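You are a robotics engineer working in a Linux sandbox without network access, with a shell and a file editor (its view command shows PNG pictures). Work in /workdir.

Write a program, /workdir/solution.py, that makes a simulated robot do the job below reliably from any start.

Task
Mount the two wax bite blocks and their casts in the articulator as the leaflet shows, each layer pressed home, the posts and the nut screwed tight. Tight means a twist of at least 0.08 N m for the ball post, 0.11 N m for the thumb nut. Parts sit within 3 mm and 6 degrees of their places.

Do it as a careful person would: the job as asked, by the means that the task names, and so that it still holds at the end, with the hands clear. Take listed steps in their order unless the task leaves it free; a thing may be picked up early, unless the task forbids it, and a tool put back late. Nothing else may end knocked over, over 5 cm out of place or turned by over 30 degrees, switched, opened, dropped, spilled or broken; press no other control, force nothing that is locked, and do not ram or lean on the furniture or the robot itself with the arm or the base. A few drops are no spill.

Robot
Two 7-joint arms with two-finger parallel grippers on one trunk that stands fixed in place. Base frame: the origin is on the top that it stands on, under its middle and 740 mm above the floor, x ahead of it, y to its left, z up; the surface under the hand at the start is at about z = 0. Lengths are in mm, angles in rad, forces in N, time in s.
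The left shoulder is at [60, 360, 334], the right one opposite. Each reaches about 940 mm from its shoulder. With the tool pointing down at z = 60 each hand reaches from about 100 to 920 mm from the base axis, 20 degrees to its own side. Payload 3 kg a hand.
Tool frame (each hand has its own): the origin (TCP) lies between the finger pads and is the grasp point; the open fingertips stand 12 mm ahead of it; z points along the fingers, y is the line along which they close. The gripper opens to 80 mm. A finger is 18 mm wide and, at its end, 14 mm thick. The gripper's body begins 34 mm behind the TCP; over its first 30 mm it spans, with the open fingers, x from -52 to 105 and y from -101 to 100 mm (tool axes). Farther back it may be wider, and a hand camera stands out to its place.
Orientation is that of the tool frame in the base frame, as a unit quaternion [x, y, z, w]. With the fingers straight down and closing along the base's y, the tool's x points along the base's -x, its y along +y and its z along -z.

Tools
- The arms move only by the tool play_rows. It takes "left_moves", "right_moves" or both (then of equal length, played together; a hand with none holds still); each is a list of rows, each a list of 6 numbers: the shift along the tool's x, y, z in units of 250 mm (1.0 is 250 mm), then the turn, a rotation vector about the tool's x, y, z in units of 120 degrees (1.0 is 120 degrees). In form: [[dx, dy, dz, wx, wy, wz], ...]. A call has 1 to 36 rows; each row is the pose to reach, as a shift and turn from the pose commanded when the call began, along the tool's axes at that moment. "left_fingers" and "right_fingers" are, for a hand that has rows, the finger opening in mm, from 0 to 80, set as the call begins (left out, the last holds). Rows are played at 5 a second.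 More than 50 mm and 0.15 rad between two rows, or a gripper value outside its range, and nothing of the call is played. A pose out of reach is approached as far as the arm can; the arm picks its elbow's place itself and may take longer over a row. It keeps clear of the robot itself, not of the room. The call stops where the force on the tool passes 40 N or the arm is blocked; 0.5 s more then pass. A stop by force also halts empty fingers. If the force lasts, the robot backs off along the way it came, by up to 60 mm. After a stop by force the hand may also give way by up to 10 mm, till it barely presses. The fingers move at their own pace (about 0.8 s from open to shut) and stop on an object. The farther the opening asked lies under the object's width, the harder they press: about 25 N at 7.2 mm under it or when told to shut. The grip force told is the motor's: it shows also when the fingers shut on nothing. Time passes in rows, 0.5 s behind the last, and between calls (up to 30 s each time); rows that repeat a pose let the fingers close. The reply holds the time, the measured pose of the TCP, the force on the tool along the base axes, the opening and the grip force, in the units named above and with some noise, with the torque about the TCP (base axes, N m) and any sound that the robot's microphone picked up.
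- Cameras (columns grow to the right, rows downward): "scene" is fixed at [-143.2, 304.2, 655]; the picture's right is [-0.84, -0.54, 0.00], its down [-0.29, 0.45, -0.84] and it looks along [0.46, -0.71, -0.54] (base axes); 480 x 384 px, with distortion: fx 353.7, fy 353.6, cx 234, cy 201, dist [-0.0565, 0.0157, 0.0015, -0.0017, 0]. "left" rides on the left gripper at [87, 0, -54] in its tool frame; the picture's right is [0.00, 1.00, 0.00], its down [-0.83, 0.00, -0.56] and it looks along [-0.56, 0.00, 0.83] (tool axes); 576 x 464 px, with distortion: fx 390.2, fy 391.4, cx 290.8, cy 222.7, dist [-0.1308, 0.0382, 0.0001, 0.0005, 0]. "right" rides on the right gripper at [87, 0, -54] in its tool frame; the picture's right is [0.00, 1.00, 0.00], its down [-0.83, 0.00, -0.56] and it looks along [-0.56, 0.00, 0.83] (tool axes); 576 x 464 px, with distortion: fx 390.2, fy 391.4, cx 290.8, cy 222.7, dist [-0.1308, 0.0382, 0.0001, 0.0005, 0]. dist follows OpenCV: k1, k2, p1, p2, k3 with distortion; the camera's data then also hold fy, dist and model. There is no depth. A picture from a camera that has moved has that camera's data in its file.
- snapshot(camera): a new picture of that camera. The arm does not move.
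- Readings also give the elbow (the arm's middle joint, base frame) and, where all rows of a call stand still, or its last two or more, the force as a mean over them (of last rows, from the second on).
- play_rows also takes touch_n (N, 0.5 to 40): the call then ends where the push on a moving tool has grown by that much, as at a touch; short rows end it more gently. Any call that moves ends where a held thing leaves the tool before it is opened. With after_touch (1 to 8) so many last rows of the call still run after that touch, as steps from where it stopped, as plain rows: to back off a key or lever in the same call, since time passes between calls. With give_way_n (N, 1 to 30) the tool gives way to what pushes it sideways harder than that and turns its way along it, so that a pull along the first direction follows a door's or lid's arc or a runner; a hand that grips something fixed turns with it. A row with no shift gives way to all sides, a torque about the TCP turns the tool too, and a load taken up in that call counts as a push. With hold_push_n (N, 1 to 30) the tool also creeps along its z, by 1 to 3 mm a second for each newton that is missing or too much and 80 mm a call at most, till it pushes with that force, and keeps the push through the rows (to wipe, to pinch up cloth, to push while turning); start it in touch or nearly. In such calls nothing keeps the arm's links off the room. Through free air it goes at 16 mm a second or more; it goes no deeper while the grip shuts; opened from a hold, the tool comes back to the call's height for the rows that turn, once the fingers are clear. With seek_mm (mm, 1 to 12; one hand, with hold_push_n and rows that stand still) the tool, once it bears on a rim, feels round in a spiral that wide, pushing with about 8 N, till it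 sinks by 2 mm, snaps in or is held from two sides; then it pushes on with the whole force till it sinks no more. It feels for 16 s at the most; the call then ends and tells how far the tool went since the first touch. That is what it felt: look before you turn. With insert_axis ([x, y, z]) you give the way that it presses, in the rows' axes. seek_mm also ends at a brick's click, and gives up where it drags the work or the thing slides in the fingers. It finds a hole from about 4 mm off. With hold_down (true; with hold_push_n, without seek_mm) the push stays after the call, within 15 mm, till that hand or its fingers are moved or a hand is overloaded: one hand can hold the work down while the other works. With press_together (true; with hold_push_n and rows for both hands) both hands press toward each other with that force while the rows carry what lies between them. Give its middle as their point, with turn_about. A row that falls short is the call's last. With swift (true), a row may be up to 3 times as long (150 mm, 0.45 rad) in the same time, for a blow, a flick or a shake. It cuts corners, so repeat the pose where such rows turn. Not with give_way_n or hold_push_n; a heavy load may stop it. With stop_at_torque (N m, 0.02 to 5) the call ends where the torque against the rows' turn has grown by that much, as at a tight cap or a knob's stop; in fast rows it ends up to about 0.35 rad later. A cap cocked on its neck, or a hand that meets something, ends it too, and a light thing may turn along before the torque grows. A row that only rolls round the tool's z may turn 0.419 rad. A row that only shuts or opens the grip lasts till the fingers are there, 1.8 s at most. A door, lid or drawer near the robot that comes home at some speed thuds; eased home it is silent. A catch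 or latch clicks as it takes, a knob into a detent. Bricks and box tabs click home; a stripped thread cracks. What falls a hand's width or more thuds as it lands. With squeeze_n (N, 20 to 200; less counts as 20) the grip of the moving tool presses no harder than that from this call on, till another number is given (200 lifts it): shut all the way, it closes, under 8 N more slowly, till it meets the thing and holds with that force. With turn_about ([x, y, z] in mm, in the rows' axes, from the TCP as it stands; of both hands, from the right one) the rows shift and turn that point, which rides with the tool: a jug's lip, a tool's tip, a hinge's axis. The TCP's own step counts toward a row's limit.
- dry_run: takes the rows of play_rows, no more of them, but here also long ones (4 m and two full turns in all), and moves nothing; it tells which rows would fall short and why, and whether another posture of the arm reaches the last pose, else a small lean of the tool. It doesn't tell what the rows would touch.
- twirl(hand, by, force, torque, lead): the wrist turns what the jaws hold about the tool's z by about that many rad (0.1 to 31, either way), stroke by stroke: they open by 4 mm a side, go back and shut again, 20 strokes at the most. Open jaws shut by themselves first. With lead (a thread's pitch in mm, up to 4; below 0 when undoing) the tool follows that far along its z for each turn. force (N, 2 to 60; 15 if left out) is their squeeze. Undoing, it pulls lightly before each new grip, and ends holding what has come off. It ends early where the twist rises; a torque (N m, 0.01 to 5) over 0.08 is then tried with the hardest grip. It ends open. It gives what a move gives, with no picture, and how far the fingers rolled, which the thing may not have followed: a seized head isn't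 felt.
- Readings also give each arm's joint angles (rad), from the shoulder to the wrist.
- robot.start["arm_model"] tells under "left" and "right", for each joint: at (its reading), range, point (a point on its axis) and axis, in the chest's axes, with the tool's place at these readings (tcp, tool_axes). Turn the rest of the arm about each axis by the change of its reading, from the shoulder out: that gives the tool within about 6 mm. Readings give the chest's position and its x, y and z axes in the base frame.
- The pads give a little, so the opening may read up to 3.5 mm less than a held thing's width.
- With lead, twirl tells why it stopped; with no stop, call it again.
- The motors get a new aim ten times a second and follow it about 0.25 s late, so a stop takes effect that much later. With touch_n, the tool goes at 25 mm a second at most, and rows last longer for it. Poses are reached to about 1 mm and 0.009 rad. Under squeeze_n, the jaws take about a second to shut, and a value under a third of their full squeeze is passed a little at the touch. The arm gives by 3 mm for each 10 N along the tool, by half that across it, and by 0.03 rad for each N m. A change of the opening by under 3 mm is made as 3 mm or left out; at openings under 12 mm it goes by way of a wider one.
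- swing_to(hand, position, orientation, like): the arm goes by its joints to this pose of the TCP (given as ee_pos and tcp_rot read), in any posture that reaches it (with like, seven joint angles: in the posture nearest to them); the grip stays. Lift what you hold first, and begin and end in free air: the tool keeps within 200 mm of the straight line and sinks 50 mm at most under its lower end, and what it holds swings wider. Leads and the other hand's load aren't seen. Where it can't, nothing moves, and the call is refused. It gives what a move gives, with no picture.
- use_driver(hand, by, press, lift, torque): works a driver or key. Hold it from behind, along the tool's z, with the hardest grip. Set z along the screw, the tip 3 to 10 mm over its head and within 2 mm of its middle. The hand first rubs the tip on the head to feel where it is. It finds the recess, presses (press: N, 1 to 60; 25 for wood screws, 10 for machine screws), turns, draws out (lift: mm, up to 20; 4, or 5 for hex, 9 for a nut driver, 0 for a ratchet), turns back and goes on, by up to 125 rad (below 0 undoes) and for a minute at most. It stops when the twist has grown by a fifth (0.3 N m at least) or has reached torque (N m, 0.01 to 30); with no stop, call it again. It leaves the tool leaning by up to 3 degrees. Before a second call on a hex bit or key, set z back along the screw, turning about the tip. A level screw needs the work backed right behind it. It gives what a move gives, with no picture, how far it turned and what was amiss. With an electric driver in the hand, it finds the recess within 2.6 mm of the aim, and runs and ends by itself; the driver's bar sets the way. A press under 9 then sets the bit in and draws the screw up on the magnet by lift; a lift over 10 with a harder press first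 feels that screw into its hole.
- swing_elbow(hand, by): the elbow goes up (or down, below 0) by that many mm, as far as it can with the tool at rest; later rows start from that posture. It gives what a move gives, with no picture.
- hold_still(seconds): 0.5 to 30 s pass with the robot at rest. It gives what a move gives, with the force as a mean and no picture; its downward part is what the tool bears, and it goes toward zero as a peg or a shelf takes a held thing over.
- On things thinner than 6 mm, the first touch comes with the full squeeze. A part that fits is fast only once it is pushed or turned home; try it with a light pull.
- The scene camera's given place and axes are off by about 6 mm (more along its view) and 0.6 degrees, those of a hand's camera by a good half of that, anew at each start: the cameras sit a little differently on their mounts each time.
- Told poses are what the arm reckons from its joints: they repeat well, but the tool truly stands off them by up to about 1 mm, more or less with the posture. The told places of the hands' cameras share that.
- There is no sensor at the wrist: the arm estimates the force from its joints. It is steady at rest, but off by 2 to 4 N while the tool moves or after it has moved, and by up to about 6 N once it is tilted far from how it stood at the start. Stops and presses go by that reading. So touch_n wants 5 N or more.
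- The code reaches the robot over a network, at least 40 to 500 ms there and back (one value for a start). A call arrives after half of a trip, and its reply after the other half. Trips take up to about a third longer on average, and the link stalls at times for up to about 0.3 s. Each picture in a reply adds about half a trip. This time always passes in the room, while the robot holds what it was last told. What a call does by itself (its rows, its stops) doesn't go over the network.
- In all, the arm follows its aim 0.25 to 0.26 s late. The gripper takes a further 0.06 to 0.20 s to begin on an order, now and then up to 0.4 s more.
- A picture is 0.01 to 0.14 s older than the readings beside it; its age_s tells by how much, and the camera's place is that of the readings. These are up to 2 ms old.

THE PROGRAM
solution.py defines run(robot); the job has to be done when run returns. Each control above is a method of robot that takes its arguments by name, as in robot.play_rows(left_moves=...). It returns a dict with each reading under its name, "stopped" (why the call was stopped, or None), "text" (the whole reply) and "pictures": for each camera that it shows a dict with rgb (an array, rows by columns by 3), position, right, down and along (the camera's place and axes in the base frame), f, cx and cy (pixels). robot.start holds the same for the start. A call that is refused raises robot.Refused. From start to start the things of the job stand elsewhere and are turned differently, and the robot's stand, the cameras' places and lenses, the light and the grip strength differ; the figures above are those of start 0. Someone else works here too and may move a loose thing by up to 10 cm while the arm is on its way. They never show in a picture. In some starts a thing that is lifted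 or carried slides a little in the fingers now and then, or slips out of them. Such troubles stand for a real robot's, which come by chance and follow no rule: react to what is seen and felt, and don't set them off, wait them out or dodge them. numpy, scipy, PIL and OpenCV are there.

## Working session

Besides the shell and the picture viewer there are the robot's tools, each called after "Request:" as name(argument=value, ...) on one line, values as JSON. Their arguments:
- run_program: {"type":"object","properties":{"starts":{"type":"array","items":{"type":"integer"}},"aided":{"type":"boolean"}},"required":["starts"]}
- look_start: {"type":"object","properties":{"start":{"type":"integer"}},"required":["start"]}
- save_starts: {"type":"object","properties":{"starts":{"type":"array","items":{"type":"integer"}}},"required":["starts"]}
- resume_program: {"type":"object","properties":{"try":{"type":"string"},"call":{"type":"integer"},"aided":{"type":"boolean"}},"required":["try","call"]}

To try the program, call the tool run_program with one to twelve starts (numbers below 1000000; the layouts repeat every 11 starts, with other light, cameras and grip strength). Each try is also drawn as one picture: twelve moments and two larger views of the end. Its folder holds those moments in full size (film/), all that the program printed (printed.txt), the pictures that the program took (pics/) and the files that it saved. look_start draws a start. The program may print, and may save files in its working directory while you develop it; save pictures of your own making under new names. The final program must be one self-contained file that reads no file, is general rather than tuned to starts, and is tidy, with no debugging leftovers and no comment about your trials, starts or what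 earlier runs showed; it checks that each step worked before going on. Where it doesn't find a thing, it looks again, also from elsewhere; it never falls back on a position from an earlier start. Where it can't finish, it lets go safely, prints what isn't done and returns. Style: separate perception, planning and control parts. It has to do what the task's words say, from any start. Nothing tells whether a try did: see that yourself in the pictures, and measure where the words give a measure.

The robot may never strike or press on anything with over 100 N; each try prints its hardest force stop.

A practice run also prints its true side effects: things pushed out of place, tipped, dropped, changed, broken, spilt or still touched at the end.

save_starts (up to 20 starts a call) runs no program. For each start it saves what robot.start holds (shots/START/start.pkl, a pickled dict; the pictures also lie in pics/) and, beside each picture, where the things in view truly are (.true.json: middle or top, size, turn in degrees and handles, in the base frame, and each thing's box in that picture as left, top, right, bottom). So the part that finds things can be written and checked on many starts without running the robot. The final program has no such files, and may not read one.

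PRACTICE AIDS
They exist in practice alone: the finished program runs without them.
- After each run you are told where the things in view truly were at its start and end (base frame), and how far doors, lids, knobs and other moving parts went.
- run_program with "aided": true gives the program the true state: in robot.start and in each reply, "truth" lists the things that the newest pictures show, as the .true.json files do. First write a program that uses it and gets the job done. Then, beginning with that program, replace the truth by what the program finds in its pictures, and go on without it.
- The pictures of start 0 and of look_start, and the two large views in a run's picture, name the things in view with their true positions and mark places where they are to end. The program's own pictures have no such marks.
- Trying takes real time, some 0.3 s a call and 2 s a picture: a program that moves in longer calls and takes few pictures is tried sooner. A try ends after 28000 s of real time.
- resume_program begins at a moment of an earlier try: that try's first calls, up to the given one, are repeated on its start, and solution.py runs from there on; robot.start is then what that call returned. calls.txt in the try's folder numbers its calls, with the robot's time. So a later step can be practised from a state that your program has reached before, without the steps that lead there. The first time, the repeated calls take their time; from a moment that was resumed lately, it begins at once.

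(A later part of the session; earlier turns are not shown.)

```bash
cd /workdir; ls; wc -l src/*.py; cat src/60_job.py
```

```text
dev
pics
runs
shots
solution.py
src
start0
  198 src/10_geometry.py
  102 src/20_models.py
  149 src/25_parts.py
  197 src/30_vision.py
  104 src/33_detect.py
  191 src/35_survey.py
  420 src/40_planning.py
  133 src/50_control.py
  411 src/60_job.py
 1905 total


# ----------------------------------------------------------------------------------------------
# Handling: both arms, moving about and moving parts
# ----------------------------------------------------------------------------------------------

@dataclass
class Load:
    """A part in a hand, with its pose in the tool frame and the hold and pose in which it was taken."""
    arm: Arm
    part: Part
    in_hand: np.ndarray
    hold: Hold
    origin: np.ndarray

    @property
    def pose(self):
        return self.arm.pose @ self.in_hand

    def tool_for(self, goal, hold):
        """The tool pose that brings the part to the goal; a round part may turn so that the hand stays as planned."""
        yaw = yaw_of(hold.pose @ self.in_hand) if self.part.round else 0
        return goal @ turn("z", yaw) @ inverse(self.in_hand)


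class Hands:
    def __init__(self, robot):
        self.sounds = []
        self.arms = {side: Arm(robot, side, self.sounds) for side in ("left", "right")}
        self.bench = Bench(joined(arm.chain.column() for arm in self.arms.values()))
        self.planner = Planner({side: arm.chain for side, arm in self.arms.items()}, self.bench)
        self.things = self.bench.things
        self.load = None

    # Getting about

    def swing(self, arm, joints):
        """Go to a posture; if there is no direct way, by way of the parking place."""
        try:
            self.swing_directly(arm, joints)
        except Blocked:
            self.swing_directly(arm, self.planner.parks[arm.side])
            self.swing_directly(arm, joints)

    def swing_directly(self, arm, joints):
        if np.abs(arm.joints - joints).max() < 0.05:
            return
        load = self.load if self.load and self.load.arm is arm else None
        space = self.planner.space(arm.side, without(self.things, load and load.part))
        way = space.route(arm.joints, joints, arm.opening, load and (load.part.mesh, load.in_hand))
        if way is None:
            raise Blocked(f"there is no free way for the {arm.side} arm")
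        risen, _, goal = arm.chain.forward([*way, joints])[0]
        if distance(arm.pose, risen) > 5 and not arm.glide(risen, pace=15):
            raise Setback(f"the {arm.side} hand was stopped as it rose")
        arm.swing(way[1])
        if distance(arm.pose, goal) > 5:
            roomy = space.way_gap(joints, arm.opening, None) > 15
            if not (arm.glide(goal, pace=15) if roomy else arm.creep(goal)):
                raise Setback(f"the {arm.side} hand was stopped as it sank")

    def park(self, arm):
        self.swing(arm, self.planner.parks[arm.side])

    def hover(self, arm, tool, height):
        """Bring the tool over a pose, in a posture from which it can go straight down."""
        self.park(next(other for other in self.arms.values() if other is not arm))
        joints, strain = arm.chain.postures(*(above(tool, z) for z in (height, height / 2, 0)))
        if not np.isfinite(strain[0]):
            raise Blocked(f"the {arm.side} arm does not reach")
        self.swing(arm, joints[0])
        self.check_load()
        if not arm.can_reach(tool):
            raise Blocked(f"the {arm.side} arm cannot go down there")

    def approach(self, part, hold):
        """Bring the open hand over a part and return the arm with its picture."""
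        arm = self.arms[hold.side]
        arm.open_to(hold.grip.opening)
        with self.planner.trying(part, hold):
            self.hover(arm, self.things[part] @ hold.pose, HOVER)
        return arm, arm.look()

    # Looking round

    def get_ready(self):
        """Park the arms and find out how their cameras sit."""
        for arm in sorted(self.arms.values(), key=lambda arm: -arm.pose[0, 3]):
            arm.glide(at_height(arm.pose, max(arm.pose[2, 3], 380)))
            arm.swing(self.planner.parks[arm.side])
        for arm in self.arms.values():
            fits = []
            while len(fits) < 3 and not any(fit.support > 0.5 for fit in fits):
                if fits:
                    arm.glide(shift(60, 0, -40) @ arm.pose @ turn("z", 25))
                views = []
                for opening in (20, 50, 80):
                    arm.open_to(opening)
                    views.append(arm.look())
                fits.append(camera_correction(views))
            arm.correction = best_fit(fits).pose

    def overview(self, x, offset):
        """Pictures from straight above along the bench; each arm takes those of its side."""
        shots = []
        for side, ys in (("left", (80, 320, 560)), ("right", (-160, -400, -640))):
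            arm, views = self.arms[side], []
            self.park(self.arms["right" if side == "left" else "left"])
            arm.open_to(80)
            for y in ys:
                camera = pose_of((x, y + offset, 450), [[0, 1, 0], [1, 0, 0], [0, 0, -1]])
                joints, strain = arm.chain.postures(camera @ inverse(CAMERA_MOUNT))
                if np.isfinite(strain[0]):
                    with contextlib.suppress(Blocked):
                        self.swing(arm, joints[0])
                        views.append(arm.look())
            if views and arm.mat is None:
                arm.mat = mat_hue(views)
            shots += [(view, arm.mat) for view in views]
        return Overview(shots)

    def survey(self, mounted):
        """Find everything anew; if something is missing, look again from elsewhere."""
        for station in ((330, 0), (400, 120)):
            with contextlib.suppress(NotFound):
                return self.bench.survey(self.overview(*station), mounted)
        self.bench.survey(self.overview(260, -60), mounted)

    # Taking and setting down

    def check_load(self):
        if self.load and self.load.arm.opening < 4:
            part, self.load = self.load.part, None
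            raise Setback(f"the {part.name} slipped out of the fingers")

    def take(self, part, hold):
        arm, view = self.approach(part, hold)
        seen = self.bench.locate_standing(view, part)
        with self.planner.trying(part, hold):
            if not arm.creep(above(seen @ hold.pose, 30), seen @ hold.pose):
                raise Blocked(f"the hand did not get down to the {part.name}")
        arm.grasp(part.squeeze)
        if abs(arm.opening - hold.grip.width) > 5:
            raise Setback(f"the fingers did not close on the {part.name} as they should")
        self.load = Load(arm, part, inverse(arm.pose) @ seen, hold, seen)
        return arm

    def pick_up(self, part, hold):
        arm, height = self.take(part, hold), lift_height(part, self.things)
        if not arm.creep(shift(*height * self.load.origin[:3, 2]) @ arm.pose, touch=20):
            raise Setback(f"the {part.name} was held back as it was lifted")
        self.check_load()

    def look_at_load(self):
        load = self.load
        self.check_load()
        view = load.arm.look()
        load.in_hand = measure_held(view, load.part, load.in_hand)
        self.things[load.part] = load.pose
        return view

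    def let_go(self):
        load, self.load = self.load, None
        self.things[load.part] = load.pose
        self.back_off(load.arm, load.hold.grip.opening)

    @staticmethod
    def back_off(arm, opening):
        arm.open_to(opening)
        arm.creep(above(arm.pose, HOVER), touch=20)

    def set_down(self, spot, hold):
        load, arm = self.load, self.load.arm
        self.hover(arm, spot @ hold.pose, HOVER)
        view = self.look_at_load()
        in_rack = rack_hole_at(load.part, spot, self.things) is not None
        if in_rack:
            self.bench.locate(view, RACK)
            spot = rack_hole_at(load.part, spot, self.things)
        tool = load.tool_for(spot, hold)
        if arm.creep(above(tool, 4), touch=6 if in_rack else 9):
            arm.ease(arm.press(5, tool[2, 3] - 4))
        elif in_rack:
            arm.seek(8)
        if arm.pose[2, 3] > tool[2, 3] + 8:
            raise Setback(f"the spot for the {load.part.name} is not free")
        self.let_go()
        self.things[load.part] = at_height(level(self.things[load.part]), spot[2, 3])

    def relocate(self, move):
        """Carry a loose part to another spot; the base, which is heavy, is only raised a little and dragged."""
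        if move.part is not BASE:
            self.pick_up(move.part, move.take)
            with self.planner.trying(move.part, move.put):
                return self.set_down(move.goal, move.put)
        arm = self.take(BASE, move.take)
        goal = self.load.tool_for(at_height(move.goal, self.load.origin[2, 3]), move.put)
        arm.glide(above(arm.pose, 1.5), above(goal, 1.5), goal, pace=4, spin_pace=2)
        self.let_go()
        self.bench.locate(arm.look(), BASE)

    def come_clear(self):
        """After a setback: put back what is held, and lift the hands off the work."""
        load = self.load
        if load and load.part is not BASE:
            with contextlib.suppress(Setback):
                self.check_load()
                load.arm.creep(above(load.arm.pose, load.part.lead_in + 10), touch=20)
                self.set_down(level(load.origin), load.hold)
        if self.load:
            self.load.arm.creep(at_height(self.load.arm.pose, self.load.hold.pose[2, 3]), touch=6)
            self.let_go()
        for arm in self.arms.values():
            if arm.pose[2, 3] < 200:
                self.back_off(arm, min(80, arm.opening + 8 * arm.gripping))


# ----------------------------------------------------------------------------------------------
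# The job
# ----------------------------------------------------------------------------------------------

class Job(Hands):
    ATTEMPTS = 8

    def __init__(self, robot):
        super().__init__(robot)
        self.mounted, self.written_off = [], 0

    def run(self):
        try:
            self.get_ready()
            self.survey([])
            self.persist(self.make_room)
            for part in LEAFLET:
                self.persist(self.mount, part)
                self.mounted.append(part)
            print("The articulator is assembled.")
        except Setback as setback:
            print(f"Stopped: {setback}. Not done: {', '.join(part.name for part in LEAFLET[len(self.mounted):])}.")
        for arm in self.arms.values():
            with contextlib.suppress(Setback):
                self.park(arm)

    def persist(self, step, *arguments):
        """Do a step; after a setback come clear, look at everything anew and try again."""
        for attempts_left in reversed(range(self.ATTEMPTS)):
            try:
                return step(*arguments)
            except Setback as setback:
                self.come_clear()
                if not attempts_left:
                    raise
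                print(f"Trying again: {setback}.")
                self.survey(self.mounted)

    def make_room(self):
        for _ in range(4):
            move = self.planner.towards_room(self.things)
            if not move.take:
                break
            self.relocate(move)

    def mount(self, part):
        if not seated(part, self.things, part.thread + 2):
            self.put_on(self.bring(part))
            if not seated(part, self.things, part.thread + 2):
                raise Setback(f"the {part.name} did not land on its seat")
        if part.thread:
            self.tighten(part)
        self.press_layers(part)
        if not seated(part, self.things):
            raise Setback(f"the {part.name} is not down on its seat")

    def loose_layers(self, part):
        """How many of the push fits up to this part have not been heard to snap home, or have popped out since."""
        fits = sum(other.snaps for other in {*self.mounted, part})
        return fits - self.sounds.count("snap") + self.sounds.count("pop") - self.written_off

    def press_layers(self, part):
        """Press on the newest push fit, or on top of the stack, until all of them are home."""
        top = next(other for other in (part, *self.mounted[::-1]) if other.snaps and (other is part or other is not TABLE))
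        for force in (29, 36):
            if self.loose_layers(part) > 0:
                self.push_home(top, force)
        if self.loose_layers(part) > 0 and NUT in self.mounted:
            self.tighten(NUT)
        if self.loose_layers(part) > 0:
            print(f"A layer under the {top.name} was pressed hard, but was not heard to snap home.")
        self.written_off += self.loose_layers(part)

    def bring(self, part):
        """Take the part and hold it over its seat; returns the hold for putting it on."""
        for _ in range(6):
            move = self.planner.towards_mounting(part, self.things)
            if not move.take:
                break
            if move.part is part and distance(move.goal, seat_of(part, self.things)) < 1:
                self.pick_up(part, move.take)
                with self.planner.trying(part, move.put):
                    self.hover(self.load.arm, move.goal @ move.put.pose, approach_height(part))
                return move.put
            self.relocate(move)
        self.planner.banned.clear()
        raise Setback(f"there is no room to take the {part.name} and put it on")

    def aim(self, hold):
        """Hold the load just over its seat, measure both in one picture, and return the tool pose for the seat."""
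        load, part = self.load, self.load.part
        if not load.arm.creep(above(load.tool_for(seat_of(part, self.things), hold), part.lead_in + 8)):
            raise Setback(f"the {part.name} touched something on its way")
        view = self.look_at_load()
        self.bench.locate_articulator(view, part)
        seat = seat_of(part, self.things)
        if part is PIN:
            seat[:2, 3] = apply(self.bench.locate(view, TOP_ARM, (1, 1, 0.1, 0.1, 0.1, 1)), (*PEG, 17))[:2]
        return load.tool_for(seat, hold)

    def lower(self, tool):
        """Bring the load down, feeling its way where it enters and where it lands; returns how high it stayed."""
        arm, part, floor = self.load.arm, self.load.part, tool[2, 3]
        arm.arrive(above(tool, part.lead_in + 5), pace=5)
        arm.creep(above(tool, part.lead_in), touch=6)
        for _ in range(4):
            last = arm.pose[2, 3] < floor + 14
            load = arm.press(part.force, floor - 3 if last else arm.pose[2, 3] - 9)
            if last or load[2] >= part.force:
                break
            if not arm.glide(at_height(arm.pose, floor + 4), pace=2.5, touch_n=7):
                arm.glide(above(arm.pose, 3), rest=2)
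        height = arm.pose[2, 3] - floor
        arm.ease(load)
        return height

    def put_on(self, hold):
        arm, part = self.load.arm, self.load.part
        for _ in range(3):
            height = self.lower(self.aim(hold))
            self.check_load()
            guided = part is PIN and height < PIN.lead_in - 25
            if guided or height < part.thread + 4 or (part.snaps and self.loose_layers(part) <= 0):
                self.let_go()
                return self.bench.inspect(arm.look(), part)
            arm.creep(above(arm.pose, part.lead_in + 8 - height), touch=20)
        raise Setback(f"the {part.name} does not go down onto its seat")

    def push_home(self, part, force):
        hold = self.planner.push(part, self.things)
        if hold is None:
            raise Setback(f"there is no room to press on the {part.name}")
        arm, view = self.approach(part, hold)
        self.bench.inspect(view, part)
        tool = seat_of(part, self.things) @ level(off_seat(part, self.things)) @ hold.pose
        arm.creep(above(tool, 6))
        arm.press(force, tool[2, 3] - 10, step=1.5)
        arm.creep(above(tool, HOVER), touch=20)
        self.bench.inspect(arm.look(), part)

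    def tighten(self, part):
        """Screw a part down its stud, stroke by stroke, until it takes the torque."""
        way = self.planner.turning(part, self.things)
        if way is None:
            raise Setback(f"there is no room to turn the {part.name}")
        hold, stroke = way
        height = np.clip(off_seat(part, self.things)[2, 3], 0, part.thread)
        self.things[part] = above(seat_of(part, self.things), height)
        arm, view = self.approach(part, hold)
        axis = self.bench.inspect(view, part) @ shift(z=hold.pose[2, 3])
        tool = seat_of(part, self.things) @ hold.pose
        tool[:2, 3] = axis[:2, 3]
        arm.creep(above(tool, height))
        turned, rescues = 0, 0
        for _ in range(int(360 * (part.thread / PITCH + 5) / stroke)):
            start = above(tool, max(0, height - turned * PITCH / 360))
            tight = self.screw_stroke(arm, part, start, stroke)
            turned += stroke
            if part is NUT and self.loose_layers(part) > 0 and rescues < 8:
                undone = self.rock_home(arm, start, stroke)
                turned, rescues, tight = turned - undone, rescues + 1, tight and not undone
            if tight:
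                self.back_off(arm, hold.grip.opening)
                return self.bench.inspect(arm.look(), part)
        raise Setback(f"the {part.name} does not get tight")

    @staticmethod
    def screw_stroke(arm, part, start, stroke):
        """One stroke; the nut is pushed down meanwhile, since its stud could work the wax layers loose."""
        if arm.gripping:
            arm.open_to(part.grips[0].opening)
        arm.glide(start, spin_pace=8.4, rest=2)
        if part is NUT:
            arm.grasp(20)
            arm.glide(above(arm.pose, -4), rest=2)
        return arm.twirl(stroke, 20, part.torque)

    def rock_home(self, arm, start, stroke):
        """Press a layer that has popped out home again through the nut; if it is twisted, turn the nut back until
        it snaps. Returns by how much the nut was turned back."""
        arm.open_to(NUT.grips[0].opening)
        arm.glide(start @ turn("z", stroke), spin_pace=8.4, rest=2)
        arm.grasp(200)
        load, undone = arm.press(22, start[2, 3] - 3, step=1.5), 0
        while self.loose_layers(NUT) > 0 and undone < stroke:
            arm.glide(arm.pose @ turn("z", -10), rest=2)
            undone += 10
        arm.ease(load * (0, 0, 0.7))
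        arm.open_to(NUT.grips[0].opening)
        return undone


def run(robot):
    Job(robot).run()
```

```bash
cd /workdir; cat src/50_control.py; cat src/25_parts.py
```

```text
# ----------------------------------------------------------------------------------------------
# Control of one arm
# ----------------------------------------------------------------------------------------------

PITCH = 1.0


class Arm:
    def __init__(self, robot, side, sounds):
        self.robot, self.side, self.sounds = robot, side, sounds
        self.chain = Chain(robot.start, side)
        self.correction, self.mat = np.eye(4), None
        self.note(robot.start)

    def note(self, reply):
        side = self.side
        self.pose = pose_of(reply[f"{side}_ee_pos"], Rotation.from_quat(reply[f"{side}_tcp_rot"]).as_matrix())
        self.joints = np.array(reply[f"{side}_joint angles"])
        self.force, self.torque = np.array(reply[f"{side}_ft_force"]), np.array(reply[f"{side}_torque"])
        self.opening, self.gripping = reply[f"{side}_width"], reply[f"{side}_grasp_force"] > 5
        self.stopped, self.fell_short = reply.get("stopped"), "out of reach" in reply["text"]
        self.listen(reply)

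    def listen(self, reply):
        self.sounds += re.findall(r"snap|pop|crack|thud", " ".join(re.findall(r"heard:.*", reply["text"])))
        return reply

    def look(self):
        picture = self.listen(self.robot.snapshot(camera=self.side))["pictures"][self.side]
        return View(picture, self.correction, self.opening)

    def rows(self, targets, pace, spin_pace):
        """Rows that lead through the targets in steps of at most pace mm and spin_pace degrees."""
        poses = [self.pose]
        for target in targets:
            start = poses[-1]
            count = int(np.ceil(max(distance(start, target) / pace, angle(start, target) / spin_pace, 1e-6)))
            poses += [between(start, target, (index + 1) / count) for index in range(count)]
        steps = [inverse(self.pose) @ pose for pose in poses[1:]]
        return [[*map(float, step[:3, 3] / 250), *map(float, spin_of(step) / np.radians(120))] for step in steps]

    def play(self, rows, fingers=None, **options):
        options[f"{self.side}_moves"] = rows
        if fingers is not None:
            options[f"{self.side}_fingers"] = float(fingers)
        self.note(self.robot.play_rows(**options))

    def can_reach(self, *targets):
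        reply = self.listen(self.robot.dry_run(**{f"{self.side}_moves": self.rows(targets, 1000, 80)}))
        return "fall short" not in reply["text"]

    def glide(self, *targets, pace=20.0, spin_pace=7.0, rest=1, **options):
        """Move in straight lines; returns whether the arm ran to the end without a stop."""
        rows = self.rows(targets, pace, spin_pace)
        if len(rows) + rest > 36:
            return self.glide(*targets, pace=pace * 1.15, spin_pace=min(spin_pace * 1.15, 8.4), rest=rest, **options)
        self.play(rows + rows[-1:] * rest, **options)
        if self.fell_short and (distance(self.pose, targets[-1]) > 2 or angle(self.pose, targets[-1]) > 2):
            self.stopped = self.stopped or "out of reach"
        return not self.stopped

    def arrive(self, target, **options):
        """Move through free air and make sure that the tool is there."""
        self.glide(target, rest=2, **options)
        if not self.stopped and (distance(self.pose, target) > 0.3 or angle(self.pose, target) > 0.25):
            self.glide(target, rest=2)
        if self.stopped or distance(self.pose, target) > 2 or angle(self.pose, target) > 1.5:
            raise Setback(f"the {self.side} hand did not get where it should ({self.stopped or 'out of reach'})")

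    def set_fingers(self, opening, **options):
        self.play([[0.0] * 6] * 4, opening, **options)

    def swing(self, joints):
        """Go by the joints; where the robot refuses that, lead the tool along the same way."""
        tools = self.chain.forward(np.linspace(self.joints, joints, 9)[1:])[0]
        try:
            self.note(self.robot.swing_to(hand=self.side, position=tools[-1, :3, 3].tolist(), like=joints.tolist(),
                                          orientation=Rotation.from_matrix(tools[-1, :3, :3]).as_quat().tolist()))
        except self.robot.Refused:
            if not self.can_reach(*tools):
                raise Blocked(f"the {self.side} arm cannot get there") from None
            for pair in tools.reshape(-1, 2, 4, 4):
                if not self.glide(*pair):
                    break
        if self.stopped or distance(self.pose, tools[-1]) > 10:
            raise Setback(f"the {self.side} arm was stopped on its way")

    def creep(self, *targets, touch=9.0):
        """Move at a pace at which a touch does no harm; returns whether nothing was touched."""
        return self.glide(*targets, pace=5.0, spin_pace=4.0, rest=2, touch_n=touch)

    def open_to(self, opening):
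        for _ in range(3):
            if abs(self.opening - opening) > 2:
                self.set_fingers(opening)

    def grasp(self, squeeze):
        """Shut the fingers and wait until they stand still."""
        for _ in range(4):
            before = self.opening
            self.set_fingers(0, squeeze_n=squeeze)
            if abs(self.opening - before) < 0.4:
                break

    def press(self, limit, floor, step=1.2):
        """Push down step by step, giving way sideways, until the load reaches the limit, the tool is down at the
        floor or something is heard. Returns the load."""
        unloaded, drift, load, heard = self.force, np.zeros(2), np.zeros(3), len(self.sounds)
        for _ in range(30):
            aside = np.zeros(2)
            if load[2] > 3.5:
                drift += 0.05 * load[:2]
                aside = np.clip(drift + 0.1 * load[:2], -1, 1)
            self.glide(shift(*aside, -step) @ self.pose, rest=2)
            load = self.force - unloaded
            if self.stopped or load[2] >= limit or self.pose[2, 3] < floor or self.sounds[heard:]:
                break
        return load

    def seek(self, force):
        """Feel round on a rim until the load sinks into the hole below."""
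        self.play([[0.0] * 6] * 3, hold_push_n=force, seek_mm=4, insert_axis=(-self.pose[2, :3]).tolist())

    def twirl(self, degrees, squeeze, torque):
        """One screwing stroke, which ends with the fingers open; returns whether the torque was reached."""
        self.note(self.robot.twirl(hand=self.side, by=float(np.radians(degrees)), force=squeeze, torque=torque, lead=PITCH))
        return "torque asked" in (self.stopped or "")

    def ease(self, load):
        """Take a load off the tool."""
        self.glide(shift(*load / 3.3) @ self.pose, pace=2.0)


# ----------------------------------------------------------------------------------------------
# The leaflet: what goes where, and where each part may be held
# ----------------------------------------------------------------------------------------------

@dataclass(frozen=True)
class Grip:
    """Where the pads meet a part: their middle (x, y), the height of their tips, and the turns about the
    part's z at which they may close (0 closes along y). A rough grip serves to carry but not to mount."""
    point: tuple
    turns: tuple
    width: float
    opening: float
    cost: float = 0.0
    rough: bool = False
    aside: float = 0.0

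    def pose(self, yaw, tilt, roll=0.0):
        """The tool in the part's frame; a positive tilt raises the camera's side of the hand."""
        reach = 9 * (np.cos(np.radians(tilt)) + abs(np.sin(np.radians(tilt))))
        middle = shift(*self.point) @ turn("z", yaw) @ shift(self.aside * np.sign(tilt), 0, reach)
        return middle @ turn("x", roll) @ turn("y", tilt) @ DOWN @ shift(z=-PAD_CENTRE)


def both_sides(point, yaw, *rest):
    """A grip and its mirror image."""
    return tuple(Grip((side * point[0], *point[1:]), (side * yaw, side * yaw + 180), *rest) for side in (1, -1))


@dataclass(frozen=True, eq=False)
class Part:
    """The seat is the part's pose in the base's frame; from lead_in above it on, the part may meet what guides it,
    and it goes down with the given force. The push is where the fingertips can press on it. A part either snaps
    home, or is screwed down its thread's length up to a torque, or just rests."""
    name: str
    kind: str
    seat: np.ndarray
    grips: tuple
    push: Grip = None
    snaps: bool = True
    thread: float = 0.0
    torque: float = 0.0
    lead_in: float = 6.0
    force: float = 20.0
    squeeze: float = 200.0
    rolls: tuple = (0,)

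    @property
    def mesh(self):
        return MESHES[self.kind]

    @property
    def round(self):
        return self.kind in ROUND


ROUND = ("post", "incisal table", "thumb nut", "incisal pin")
ACROSS, ALONG, ALL_ROUND = (90, 270), (0, 180), tuple(range(0, 360, 10))
PLATE_GRIPS = (Grip((0, 0, 4), ACROSS, 69.7, 80, 0.2), Grip((0, 0, 4), ALONG, 57.6, 70),
               *both_sides((0, 0, 4), 35, 68.5, 80, 1.0), *both_sides((0, 0, 4), 60, 72, 80, 1.0),
               Grip((0, 0, 4), ACROSS, 69.7, 80, 0.9, aside=7), Grip((0, 0, 4), ALONG, 57.6, 70, 0.7, aside=7))
BASE = Part("articulator base", "base", np.eye(4), (Grip((0, -46, 3.5), ACROSS, 71, 80),))
RACK = Part("post holder", "rack", np.eye(4), ())
LEAFLET = (
    Part("white-topped plate", "white plate", shift(z=13), PLATE_GRIPS,
         Grip((0, 0, 20), ACROSS, 0, 14)),
    Part("horseshoe cast", "horseshoe cast", shift(z=33), (Grip((0, 6, 5), ACROSS, 70, 80),),
         Grip((0, 0, 27), ACROSS, 0, 28)),
    Part("horseshoe bite block", "horseshoe block", shift(0, -7.8, 54.0), both_sides((20.8, 12, 10), 75, 10, 24),
         Grip((0, 5, 20.5), ACROSS, 0, 26)),
    Part("palate bite block", "palate block", shift(0, -7.8, 74.0),
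         (Grip((0, 10, 4), ACROSS, 62, 74), Grip((0, 1, 4), ALONG, 51, 66, 0.5),
          Grip((0, 17, 7), ACROSS, 63, 76, 0.7, True), *both_sides((5.9, 8.5, 4), 124, 65, 78, 1.0, True)),
         Grip((0, 5, 20.3), ACROSS, 0, 26), squeeze=20),
    Part("keyed cast", "keyed cast", shift(z=87.3),
         (Grip((0, 7, 8), ACROSS, 66, 78), Grip((0, -1, 8), ALONG, 58.5, 72), *both_sides((1.5, 4.5, 8), 125, 68, 80, 1.0)),
         Grip((0, 0, 21.3), ACROSS, 0, 14)),
    Part("blue-topped plate", "blue plate", shift(z=108.5), PLATE_GRIPS,
         Grip((0, 0, 20.2), ACROSS, 0, 42)),
    *(Part(f"{name} ball post", "post", shift(*stud, 13), (Grip((0, 0, 79), ALL_ROUND, 18, 36),),
           snaps=False, thread=3, torque=0.125, lead_in=10, force=5) for name, stud in zip(("first", "second"), STUDS)),
    Part("incisal table", "incisal table", shift(*PEG, 13),
         (Grip((0, 0, 3), ALL_ROUND, 31.5, 44), Grip((0, 0, 3), ALL_ROUND, 31.5, 44, 0.3, aside=4)),
         Grip((0, 0, 13), ALL_ROUND, 0, 0), force=28),
    Part("top arm", "top arm", shift(z=119.5), (Grip((0, 24, 10.5), ACROSS, 32, 48),),
         snaps=False, lead_in=17.5, force=6, rolls=(0, -7, 7)),
    Part("thumb nut", "thumb nut", shift(z=136.5), (Grip((0, 0, 5.5), ALL_ROUND, 26, 40),),
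         snaps=False, thread=5.5, torque=0.165, lead_in=10, force=5),
    Part("incisal pin", "incisal pin", shift(*PEG, 26), (Grip((0, 0, 114), ALL_ROUND, 14, 34),),
         snaps=False, lead_in=111, force=3),
)
TABLE, TOP_ARM, NUT, PIN = LEAFLET[-4:]
RACK_HOLES = {"post": (-55, 0, 55), "incisal pin": (-55, 55)}
KEY_MARKS = {"white plate": Mesh(*keys(20)), "blue plate": Mesh(*keys(20.2, [(0, 18)]))}


def without(things, part):
    return {other: pose for other, pose in things.items() if other is not part}


def seat_of(part, things):
    return things[BASE] @ part.seat


def on_articulator(part, things):
    return distance(things[part], seat_of(part, things)) < 14


def rack_holes(part, things):
    """The poses in which a post or the pin can stand in the rack."""
    return [things[RACK] @ shift(0, y, 6) for y in RACK_HOLES.get(part.kind, ())]


def rack_hole_at(part, pose, things):
    return next((hole for hole in rack_holes(part, things) if distance(hole, pose) < 15), None)


def off_seat(part, things):
    return inverse(seat_of(part, things)) @ things[part]


def seated(part, things, rise=0.0):
    """Whether the part is in its place, or no more than so much above it."""
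    off = off_seat(part, things)
    return (np.hypot(*off[:2, 3]) < 2.5 and -3 < off[2, 3] < 2.5 + rise and lean_of(off) < 4
            and (part.round or abs(yaw_of(off)) < 4))


def before(part):
    """The base and what stands on it when it is the part's turn."""
    return [BASE, *LEAFLET[:LEAFLET.index(part)]] if part in LEAFLET else [BASE]


def assembled(part, things):
    """The things as they will stand when it is the part's turn."""
    return {**things, **{other: seat_of(other, things) for other in before(part)}}


class Setback(Exception):
    """A step did not go as planned."""


class Blocked(Setback):
    """An arm cannot get to a pose."""


class NotFound(Setback):
    """The pictures do not show a thing."""
```

```bash
cd /workdir; cat src/40_planning.py
```

```text
# ----------------------------------------------------------------------------------------------
# Planning: postures, clearance, routes and the choice of a grip
# ----------------------------------------------------------------------------------------------

TIGHT, ROOMY, HOVER = 3.0, 24.0, 50.0


class Chain:
    """Kinematics of one arm. The methods work on many postures at once."""

    SWIVELS = (0.0, 0.5, -0.5, 1.0, -1.0)

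    def __init__(self, start, side):
        model = start["arm_model"][side]
        chest = pose_of(start["chest position"], np.array(start["chest axes"]).T)
        self.rest, self.limits = np.array(model["at"]), np.array(model["range"])
        self.points, self.axes = apply(chest, model["point"]), unit(np.array(model["axis"]) @ chest[:3, :3].T)
        self.tool = chest @ pose_of(model["tcp"], Rotation.from_matrix(np.array(model["tool_axes"]).T).as_matrix())
        self.shoulder = self.points[1]
        ahead = self.forward([0, 0, 0, 2, 0, 1.1, 0])[0][0, :3, 3] - self.shoulder
        self.facing = np.arctan2(ahead[1], ahead[0])

    def forward(self, joints):
        """Tool poses, and a point on and the direction of each joint's axis."""
        change = np.atleast_2d(joints) - self.rest
        frame, points, axes = np.tile(np.eye(4), (len(change), 1, 1)), [], []
        for point, axis, angles in zip(self.points, self.axes, change.T):
            points.append(frame[:, :3, :3] @ point + frame[:, :3, 3])
            axes.append(frame[:, :3, :3] @ axis)
            link = np.tile(np.eye(4), (len(change), 1, 1))
            link[:, :3, :3] = Rotation.from_rotvec(np.outer(angles, axis)).as_matrix()
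            link[:, :3, 3] = point - link[:, :3, :3] @ point
            frame = frame @ link
        return frame @ self.tool, np.stack(points, 1), np.stack(axes, 1)

    def solve(self, tools, joints):
        """Postures near the given ones, with the third joint kept, and the strain of each (infinite if unsolved)."""
        tools, joints = np.reshape(tools, (-1, 4, 4)), np.array(joints, float, ndmin=2)
        low, high = self.limits[:, 0] + 0.02, self.limits[:, 1] - 0.02
        for _ in range(22):
            reached, points, axes = self.forward(joints)
            twist = Rotation.from_matrix(tools[:, :3, :3] @ reached[:, :3, :3].transpose(0, 2, 1)).as_rotvec()
            error = np.c_[(tools - reached)[:, :3, 3] / 300, twist]
            if np.abs(error).max() < 1e-4:
                break
            slopes = np.dstack([np.cross(axes, reached[:, None, :3, 3] - points) / 300, axes])
            slopes[:, 2] = 0
            normal = slopes.transpose(0, 2, 1) @ slopes + 1e-3 * np.eye(6)
            step = (slopes @ np.linalg.solve(normal, error[..., None]))[..., 0]
            joints = np.clip(joints + step / np.maximum(1, 2.5 * np.abs(step).max(1, keepdims=True)), low, high)
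        return joints, np.where(np.abs(error).max(1) < 1e-3, self.strain(joints), np.inf)

    def strain(self, joints):
        """Cost of being near a joint's limit, near full stretch or twisted."""
        slack = np.minimum(joints - self.limits[:, 0], self.limits[:, 1] - joints)
        slack[:, 3] = np.minimum(slack[:, 3], (joints[:, 3] - 0.5) / 2)
        cramp = np.maximum(0, 1 - slack / (0.3, 0.3, 0.3, 0.2, 0.3, 0.3, 0.4))
        return 3 * (cramp ** 2).sum(1) + np.abs(joints[:, 2]) + 0.2 * np.abs(joints[:, 4])

    def postures(self, *stages):
        """For each tool pose of the first stage, the easiest posture from which the later stages are in reach."""
        stages = [np.repeat(np.reshape(stage, (-1, 4, 4)), len(self.SWIVELS), 0) for stage in stages]
        tools = stages[0]
        wrists = tools[:, :3, 3] - 200 * tools[:, :3, 2] - self.shoulder
        joints = np.tile([0, 0, 0, 2.2, 0, 0.95, 0], (len(tools), 1))
        joints[:, 2] = np.tile(self.SWIVELS, len(tools) // len(self.SWIVELS))
        joints[:, 0] = (np.arctan2(wrists[:, 1], wrists[:, 0]) - self.facing) * np.sign(self.axes[0, 2]) - joints[:, 2]
        guess, _, axes = self.forward(joints)
        roll = np.arctan2((np.cross(guess[:, :3, 1], tools[:, :3, 1]) * axes[:, 6]).sum(1),
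                          (guess[:, :3, 1] * tools[:, :3, 1]).sum(1))
        middle = self.limits[6].mean()
        joints[:, 6] = middle + np.radians(wrap(np.degrees(roll - middle)))
        joints, strain = self.solve(tools, joints)
        later = joints.copy()
        for stage in stages[1:]:
            fit = np.isfinite(strain)
            if fit.any():
                later[fit], more = self.solve(stage[fit], later[fit])
                strain[fit] = np.maximum(strain[fit], more)
        strain = strain.reshape(-1, len(self.SWIVELS))
        best = strain.argmin(1) + np.arange(len(strain)) * len(self.SWIVELS)
        return joints[best], strain.min(1)

    def column(self):
        """Balls (x, y, z, radius) that fill the room which the robot keeps free round this arm's pedestal."""
        return np.c_[np.linspace(self.shoulder * (1, 1, 0), self.shoulder, 12), np.full(12, 101)]

    def links(self, joints):
        """Balls that fill the shoulder and upper arm, and balls that fill the forearm and, last, the wrist."""
        tool, (_, shoulder, bend, elbow, _, wrist, hand), axes = (item[0] for item in self.forward(joints))
        upper = np.vstack([np.linspace(shoulder - 60 * axes[1], shoulder + 60 * axes[1], 3), np.linspace(shoulder, bend, 6)])
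        lower = np.vstack([np.linspace(elbow, wrist, 7), wrist + 65 * axes[5], hand - 85 * tool[:3, 2], hand - 125 * tool[:3, 2]])
        return np.c_[upper, np.full(len(upper), 60)], np.c_[lower, np.full(len(lower), 50)]

    def bulk(self, joints):
        """Balls that fill the whole arm with its hand, and a margin."""
        hand = apply(self.forward(joints)[0][0], [(0, -70, -70), (0, 70, -70), (70, 0, -70), (0, 0, -25)])
        return joined([*self.links(joints), np.c_[hand, np.full(len(hand), 50)]]) + (0, 0, 0, 20)


def box_gap(boxes, pose, balls):
    """Smallest distance, up to ROOMY, between (low, high) boxes in a frame and (x, y, z, radius) balls."""
    local, reach = apply(inverse(pose), balls[:, :3]), balls[:, 3:] + ROOMY
    near = ((local > boxes[:, 0].min(0) - reach) & (local < boxes[:, 1].max(0) + reach)).all(1)
    beyond = np.maximum(boxes[:, 0] - local[near, None], local[near, None] - boxes[:, 1])
    gaps = np.linalg.norm(np.maximum(beyond, 0), axis=2) + np.minimum(beyond.max(2), 0)
    return float((gaps - balls[near, 3:]).min(initial=ROOMY))


def ball_gap(first, second):
    return float((cdist(first[:, :3], second[:, :3]) - first[:, 3:] - second[:, 3]).min(initial=np.inf))


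def lowest(boxes, pose):
    return float((boxes * pose[2, :3]).min(1).sum(1).min() + pose[2, 3])


def crowding(gap):
    return np.where(gap > TIGHT, 5 * np.maximum(0, 1 - gap / ROOMY) ** 2, np.inf)


class Space:
    """What one arm has to keep clear of. Friends are things whose place is well known and that the fingers may touch."""

    def __init__(self, chain, partner, partner_joints, fixtures, things, friends=()):
        self.chain = chain
        balls = {part: placed_balls(part.mesh, pose) for part, pose in things.items()}
        self.friends = joined(balls[part] for part in balls if part in friends)
        self.strangers = joined([fixtures, *(balls[part] for part in balls if part not in friends)])
        self.room = joined([self.friends, self.strangers])
        self.columns = joined([chain.column(), partner.column()])
        self.body = joined([self.columns, partner.bulk(partner_joints)])
        self.tall = joined([self.room[self.room[:, 2] + self.room[:, 3] > 50], partner.bulk(partner_joints)])

    def body_gap(self, tool):
        return min(box_gap(PALM_BOXES, tool, self.body), box_gap(CAMERA_BOXES, tool, self.body) + 9)

    def hand_gap(self, tool, opening):
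        known = min(lowest(HAND_BOXES, tool), box_gap(HAND_BOXES, tool, self.friends), self.body_gap(tool))
        return min(max(known, 2 * known - TIGHT), box_gap(HAND_BOXES, tool, self.strangers),
                   2 * box_gap(finger_boxes(opening), tool, self.strangers))

    def arm_gap(self, joints):
        upper, lower = self.chain.links(joints)
        return min(ball_gap(np.vstack([upper, lower]), self.tall), ball_gap(lower[-4:], self.columns), lower[:, 2].min() - 50)

    def carry_gap(self, tool, opening, load):
        """The room round hand and load; load is None or (mesh, its pose in the tool)."""
        shapes = [(gripper_boxes(opening), tool)]
        if load:
            shapes.append((np.array([(load[0].points.min(0), load[0].points.max(0))]), tool @ load[1]))
        return min(min(lowest(*shape), box_gap(*shape, self.room), box_gap(*shape, self.body)) for shape in shapes)

    def way_gap(self, joints, opening, load):
        return min(self.arm_gap(joints) + 4, self.carry_gap(self.chain.forward(joints)[0][0], opening, load))

    def stances(self, tools, opening, rise):
        """Cost (infinite if impossible) of working at each tool pose, and the posture so much above it."""
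        tools, gaps = np.reshape(tools, (-1, 4, 4)), []
        for tool in tools:
            gap = self.hand_gap(tool, opening)
            for z in np.linspace(rise, 0, 2 + int(rise / 40), endpoint=False) if gap > TIGHT else ():
                gap = min(gap, self.hand_gap(shift(z=z) @ tool, opening))
            gaps.append(gap)
        gaps, costs, joints = np.array(gaps), np.full(len(tools), np.inf), np.zeros((len(tools), 7))
        clear = gaps > TIGHT
        if clear.any():
            joints[clear], costs[clear] = self.chain.postures(*(shift(z=z) @ tools[clear] for z in (rise, rise / 2, 0)))
            reached = np.flatnonzero(np.isfinite(costs))
            for index, low in zip(reached, self.chain.solve(tools[reached], joints[reached])[0] if len(reached) else ()):
                gaps[index] = min(gaps[index], self.arm_gap(joints[index]), self.arm_gap(low))
        return costs + crowding(gaps), joints

    def way_up(self, joints, height, aside, opening, load):
        """A posture with room round the tool, at this height or above and about so far aside, that is reached in a
        straight line; or None."""
        tool = self.chain.forward(joints)[0][0]
        least = min(self.way_gap(joints, opening, load) - 2, 10)
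        top = shift(*aside) @ (at_height(tool, height) if tool[2, 3] < height - 10 else tool)
        offsets = [(0, 0), *(reach * spin((0, 0, np.radians(yaw)))[:2, 0] for reach in (25, 60, 120) for yaw in range(0, 360, 45))]
        offsets.sort(key=lambda offset: np.hypot(*offset) / 12 - self.carry_gap(shift(*offset) @ top, opening, load))
        for offset in offsets:
            end = shift(*offset) @ top
            tools = [between(tool, end, share) for share in np.linspace(0, 1, int(distance(tool, end) / 15) + 2)[1:]]
            found, strain = self.chain.solve(tools, np.tile(joints, (len(tools), 1)))
            if np.isfinite(strain).all() and all(self.way_gap(posture, opening, load) > least for posture in found):
                return found[-1]
        return None

    def route(self, start, goal, opening, load=None):
        """Two postures: rise from the start to the first, swing to the second and sink to the goal. None if there is no way."""
        best, room = None, 12.0
        for aside, height in itertools.product(((0, 0), (60, 0), (0, 60), (0, -60)), (0, 110, 150, 200, 260, 330, 420)):
            ends = [self.way_up(joints, height, aside, opening, load) for joints in (start, goal)]
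            if ends[0] is not None and ends[1] is not None:
                steps = np.linspace(*ends, int(np.abs(ends[1] - ends[0]).max() / 0.04) + 3)
                gap = min(self.way_gap(joints, opening, load) for joints in steps)
                if gap > room:
                    best, room = ends, gap
            if room > ROOMY - 3 or (best and height > 400):
                break
        return best


@dataclass(frozen=True)
class Hold:
    """One way for one hand to hold a part."""
    side: str
    grip: Grip
    yaw: float
    tilt: float
    roll: float = 0.0

    @property
    def pose(self):
        return self.grip.pose(self.yaw, self.tilt, self.roll)

    @property
    def cost(self):
        return self.grip.cost + abs(self.tilt) / 50 + abs(self.roll) / 5


@dataclass
class Move:
    """Take a part in one hold and bring it to the goal in the other; they differ in yaw only for round parts."""
    part: Part
    cost: float = np.inf
    take: Hold = None
    put: Hold = None
    goal: np.ndarray = None


def cheapest(part, moves):
    return min(moves, key=lambda move: move.cost, default=Move(part))


class Planner:
    """Chooses holds, resting places and a place for the base. Things are given as {part: pose}."""

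    TILTS = (0, -7, -14, -20, -26, 10, 18, 26, 33, 40, 47)
    EASY = 4.0

    def __init__(self, chains, bench):
        self.chains, self.bench, self.banned = chains, bench, set()
        self.parks = {side: chain.postures(shift(280, chain.shoulder[1], 700) @ DOWN)[0][0] for side, chain in chains.items()}

    def space(self, side, things, friends=()):
        """The space of one arm while the other is parked."""
        other = next(name for name in self.chains if name != side)
        return Space(self.chains[side], self.chains[other], self.parks[other], self.bench.fixtures, things, friends)

    @contextlib.contextmanager
    def trying(self, part, hold):
        """If the arm turns out to be blocked in this hold, neither it nor one much like it is chosen again."""
        try:
            yield
        except Blocked:
            self.banned |= {(part, replace(hold, yaw=(hold.yaw + step) % 360)) for step in (-10, 0, 10)}
            raise

    def holds(self, part, grips, rolls=(0,)):
        holds = (Hold(side, grip, yaw % 360, tilt, roll) for side in self.chains for grip in grips for yaw in grip.turns
                 for tilt in self.TILTS for roll in rolls if not (grip.aside and abs(tilt) < 18))
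        return [hold for hold in holds if (part, hold) not in self.banned]

    def rate(self, holds, pose, things, friends, rise):
        """Costs of those holds that are possible on a part at this pose."""
        costs, spaces = {}, {side: self.space(side, things, friends) for side in {hold.side for hold in holds}}
        for (side, grip), group in itertools.groupby(holds, lambda hold: (hold.side, hold.grip)):
            group = list(group)
            found = spaces[side].stances([pose @ hold.pose for hold in group], grip.opening, rise)[0]
            costs.update({hold: cost for hold, cost in zip(group, found) if np.isfinite(cost)})
        return costs

    def takes(self, part, things, holds=None):
        holds = holds or self.holds(part, part.grips, part.rolls)
        friends = [part, *(before(part) if on_articulator(part, things) else ())]
        costs = self.rate(holds, things[part], things, friends, lift_height(part, things))
        return {hold: cost + hold.cost for hold, cost in costs.items()}

    def puts(self, part, things):
        """Costs of the holds with which the part can be brought to its seat."""
        holds = self.holds(part, [grip for grip in part.grips if not grip.rough])
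        return self.rate(holds, seat_of(part, things), without(things, part), before(part), approach_height(part))

    def turning(self, part, things):
        """The easiest upright hold on a screw that stands on its stud, and the stroke for which there is room; or None."""
        holds = [hold for hold in self.holds(part, part.grips) if not hold.tilt]
        costs = self.rate(holds, seat_of(part, things), without(things, part), before(part), HOVER)
        strokes = {(hold, stroke): 60 / stroke + max(costs.get(replace(hold, yaw=(hold.yaw - step) % 360), np.inf)
                                                     for step in range(0, stroke + 1, 10))
                   for hold in costs for stroke in (30, 60, 80)}
        return min((way for way in strokes if np.isfinite(strokes[way])), key=strokes.get, default=None)

    def push(self, part, things):
        """The easiest way to set the fingertips on top of a layer, or None."""
        friends = [BASE, *(other for other in LEAFLET if on_articulator(other, things))]
        costs = self.rate(self.holds(part, [part.push]), things[part], things, friends, HOVER)
        return min(costs, key=lambda hold: costs[hold] + hold.cost, default=None)

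    @staticmethod
    def pair(part, takes, puts, goal):
        """The cheapest move that these takes and puts allow."""
        def key(hold):
            return replace(hold, yaw=0) if part.round else hold
        best = {key(hold): hold for hold in sorted(puts, key=puts.get, reverse=True)}
        return cheapest(part, (Move(part, cost + puts[best[key(hold)]], hold, best[key(hold)], goal)
                               for hold, cost in takes.items() if key(hold) in best))

    def relay(self, part, things, later, fits=lambda spot: True):
        """A move to a fitting spot from where the part is easy to mount when the things stand as they will later."""
        takes, puts, best = self.takes(part, things), self.puts(part, later), Move(part)
        if not takes or not puts or part.kind in RACK_HOLES:
            return best
        onwards = {hold: cost + hold.cost for hold, cost in puts.items()}
        firsts, seconds = varied(takes, 5 if part.round else 10), varied(onwards, 5 if part.round else 40)
        least = min(takes.values()) + min(onwards.values())
        if part.round:
            firsts, seconds = ([replace(hold, yaw=(hold.yaw + step) % 360) for hold in holds for step in range(0, 360, 60)]
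                               for holds in (firsts, seconds))
        for tried, spot in enumerate(filter(fits, self.bench.free_spots(part, things, later))):
            move = self.pair(part, takes, self.rate(firsts, spot, {**things, part: spot}, [part], HOVER), spot)
            if move.cost < best.cost:
                onward = self.pair(part, self.takes(part, {**later, part: spot}, seconds), puts, spot)
                best = cheapest(part, [best, replace(move, cost=move.cost + onward.cost)])
            if best.cost < least + 0.5 + tried / 8:
                break
        return best

    def unblock(self, part, things, worth):
        """A move that takes a loose neighbour out of the hand's way to the part, if all that costs less than worth."""
        loose = [other for other in LEAFLET[LEAFLET.index(part) + 1:] if other.kind not in RACK_HOLES]

        def clear(hold, other, pose):
            return box_gap(gripper_boxes(hold.grip.opening), things[part] @ hold.pose, placed_balls(other.mesh, pose)) > 12

        takes = self.takes(part, {thing: pose for thing, pose in things.items() if thing not in loose})
        ways = [(cost + 2 * len(blockers), hold, blockers) for hold, cost in takes.items()
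                for blockers in [[other for other in loose if not clear(hold, other, things[other])]] if blockers]
        for cost, hold, blockers in sorted(ways, key=lambda way: way[0])[:5]:
            for other in blockers if cost < worth else ():
                move = self.relay(other, things, assembled(other, things), functools.partial(clear, hold, other))
                if move.cost < worth + self.EASY:
                    return move
        return Move(part)

    def set_free(self, part, things):
        """A move that takes away a later part which mounting this one would shut in."""
        after = {**things, part: seat_of(part, things)}
        for other in LEAFLET[LEAFLET.index(part) + 1:]:
            if other.round or distance(things[other], things[BASE]) > 200:
                continue
            then = min(self.takes(other, after).values(), default=np.inf)
            if then > self.EASY - 1 and min(self.takes(other, things).values(), default=np.inf) < then - 1:
                move = self.relay(other, things, assembled(other, things))
                if move.take:
                    return move
        return Move(part)

    def towards_mounting(self, part, things):
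        """The next move: of the part to its seat, or of any part to a spot where that makes things easier."""
        early = self.set_free(part, things)
        if early.take:
            return early
        takes = self.takes(part, things)
        move = self.pair(part, takes, self.puts(part, things), seat_of(part, things))
        if move.cost > self.EASY:
            clearing = self.unblock(part, things, min(takes.values(), default=np.inf) - 0.5)
            if clearing.take:
                return clearing
            detour = self.relay(part, things, things)
            move = detour if detour.cost + 1.0 < move.cost else move
        return move

    def screwing_strain(self, bases):
        """For each pose of the base, how hard it is to hold its screws from straight above."""
        tools = np.array([[[base @ part.seat @ part.grips[0].pose(yaw, 0) for yaw in ALONG]
                           for part in LEAFLET if part.torque] for base in bases])
        strains = [chain.postures(above(tools, HOVER), tools)[1].reshape(tools.shape[:3]) for chain in self.chains.values()]
        return np.min(strains, (0, 3)).sum(1)

    def towards_room(self, things):
        """If the base stands too near an arm for screwing: a drag of it, or a move of what lies in the way of that."""
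        base = things[BASE]
        if self.screwing_strain([base])[0] < 2:
            return Move(BASE)
        goals = [base @ shift(x, y) @ turn("z", yaw) for x in range(-30, 31, 10) for y in range(40, 141, 20) for yaw in (-10, 0, 10)]
        others = {part: placed_balls(part.mesh, pose) for part, pose in without(things, BASE).items()}
        fixtures, ways = self.bench.fixtures[np.linalg.norm(self.bench.fixtures[:, :3] - base[:3, 3], axis=1) < 330], []
        for goal, strain in zip(goals, self.screwing_strain(goals)):
            swept = joined(placed_balls(BASE.mesh, between(base, goal, share))[::3] for share in (0.25, 0.5, 0.75, 1))
            if np.isfinite(strain) and ball_gap(swept, fixtures) > 50:
                gaps = {part: ball_gap(swept, balls) for part, balls in others.items()}
                tight = sum(2.0 if gap < 10 else float(crowding(gap)) for gap in gaps.values())
                ways.append((strain + tight + distance(base, goal) / 200, goal, [part for part in gaps if gaps[part] < 10]))
        for _, goal, blockers in sorted(ways, key=lambda way: way[0])[:8]:
            moved = {**things, BASE: goal}
            move = (self.relay(blockers[0], things, assembled(blockers[0], moved)) if blockers else
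                    self.pair(BASE, self.takes(BASE, things), self.takes(BASE, moved), goal))
            if move.take:
                return move
        return Move(BASE)


def varied(costs, count):
    """The cheapest holds, one of each hand, grip, direction and kind of tilt."""
    best = {(hold.side, hold.grip, hold.yaw // 45, round(hold.tilt / 22)): hold for hold in sorted(costs, key=costs.get, reverse=True)}
    return sorted(best.values(), key=costs.get)[:count]


def approach_height(part):
    """From how high above its seat a part has to come straight down."""
    return part.lead_in + 30


def lift_height(part, things):
    return approach_height(part) if on_articulator(part, things) else HOVER
```

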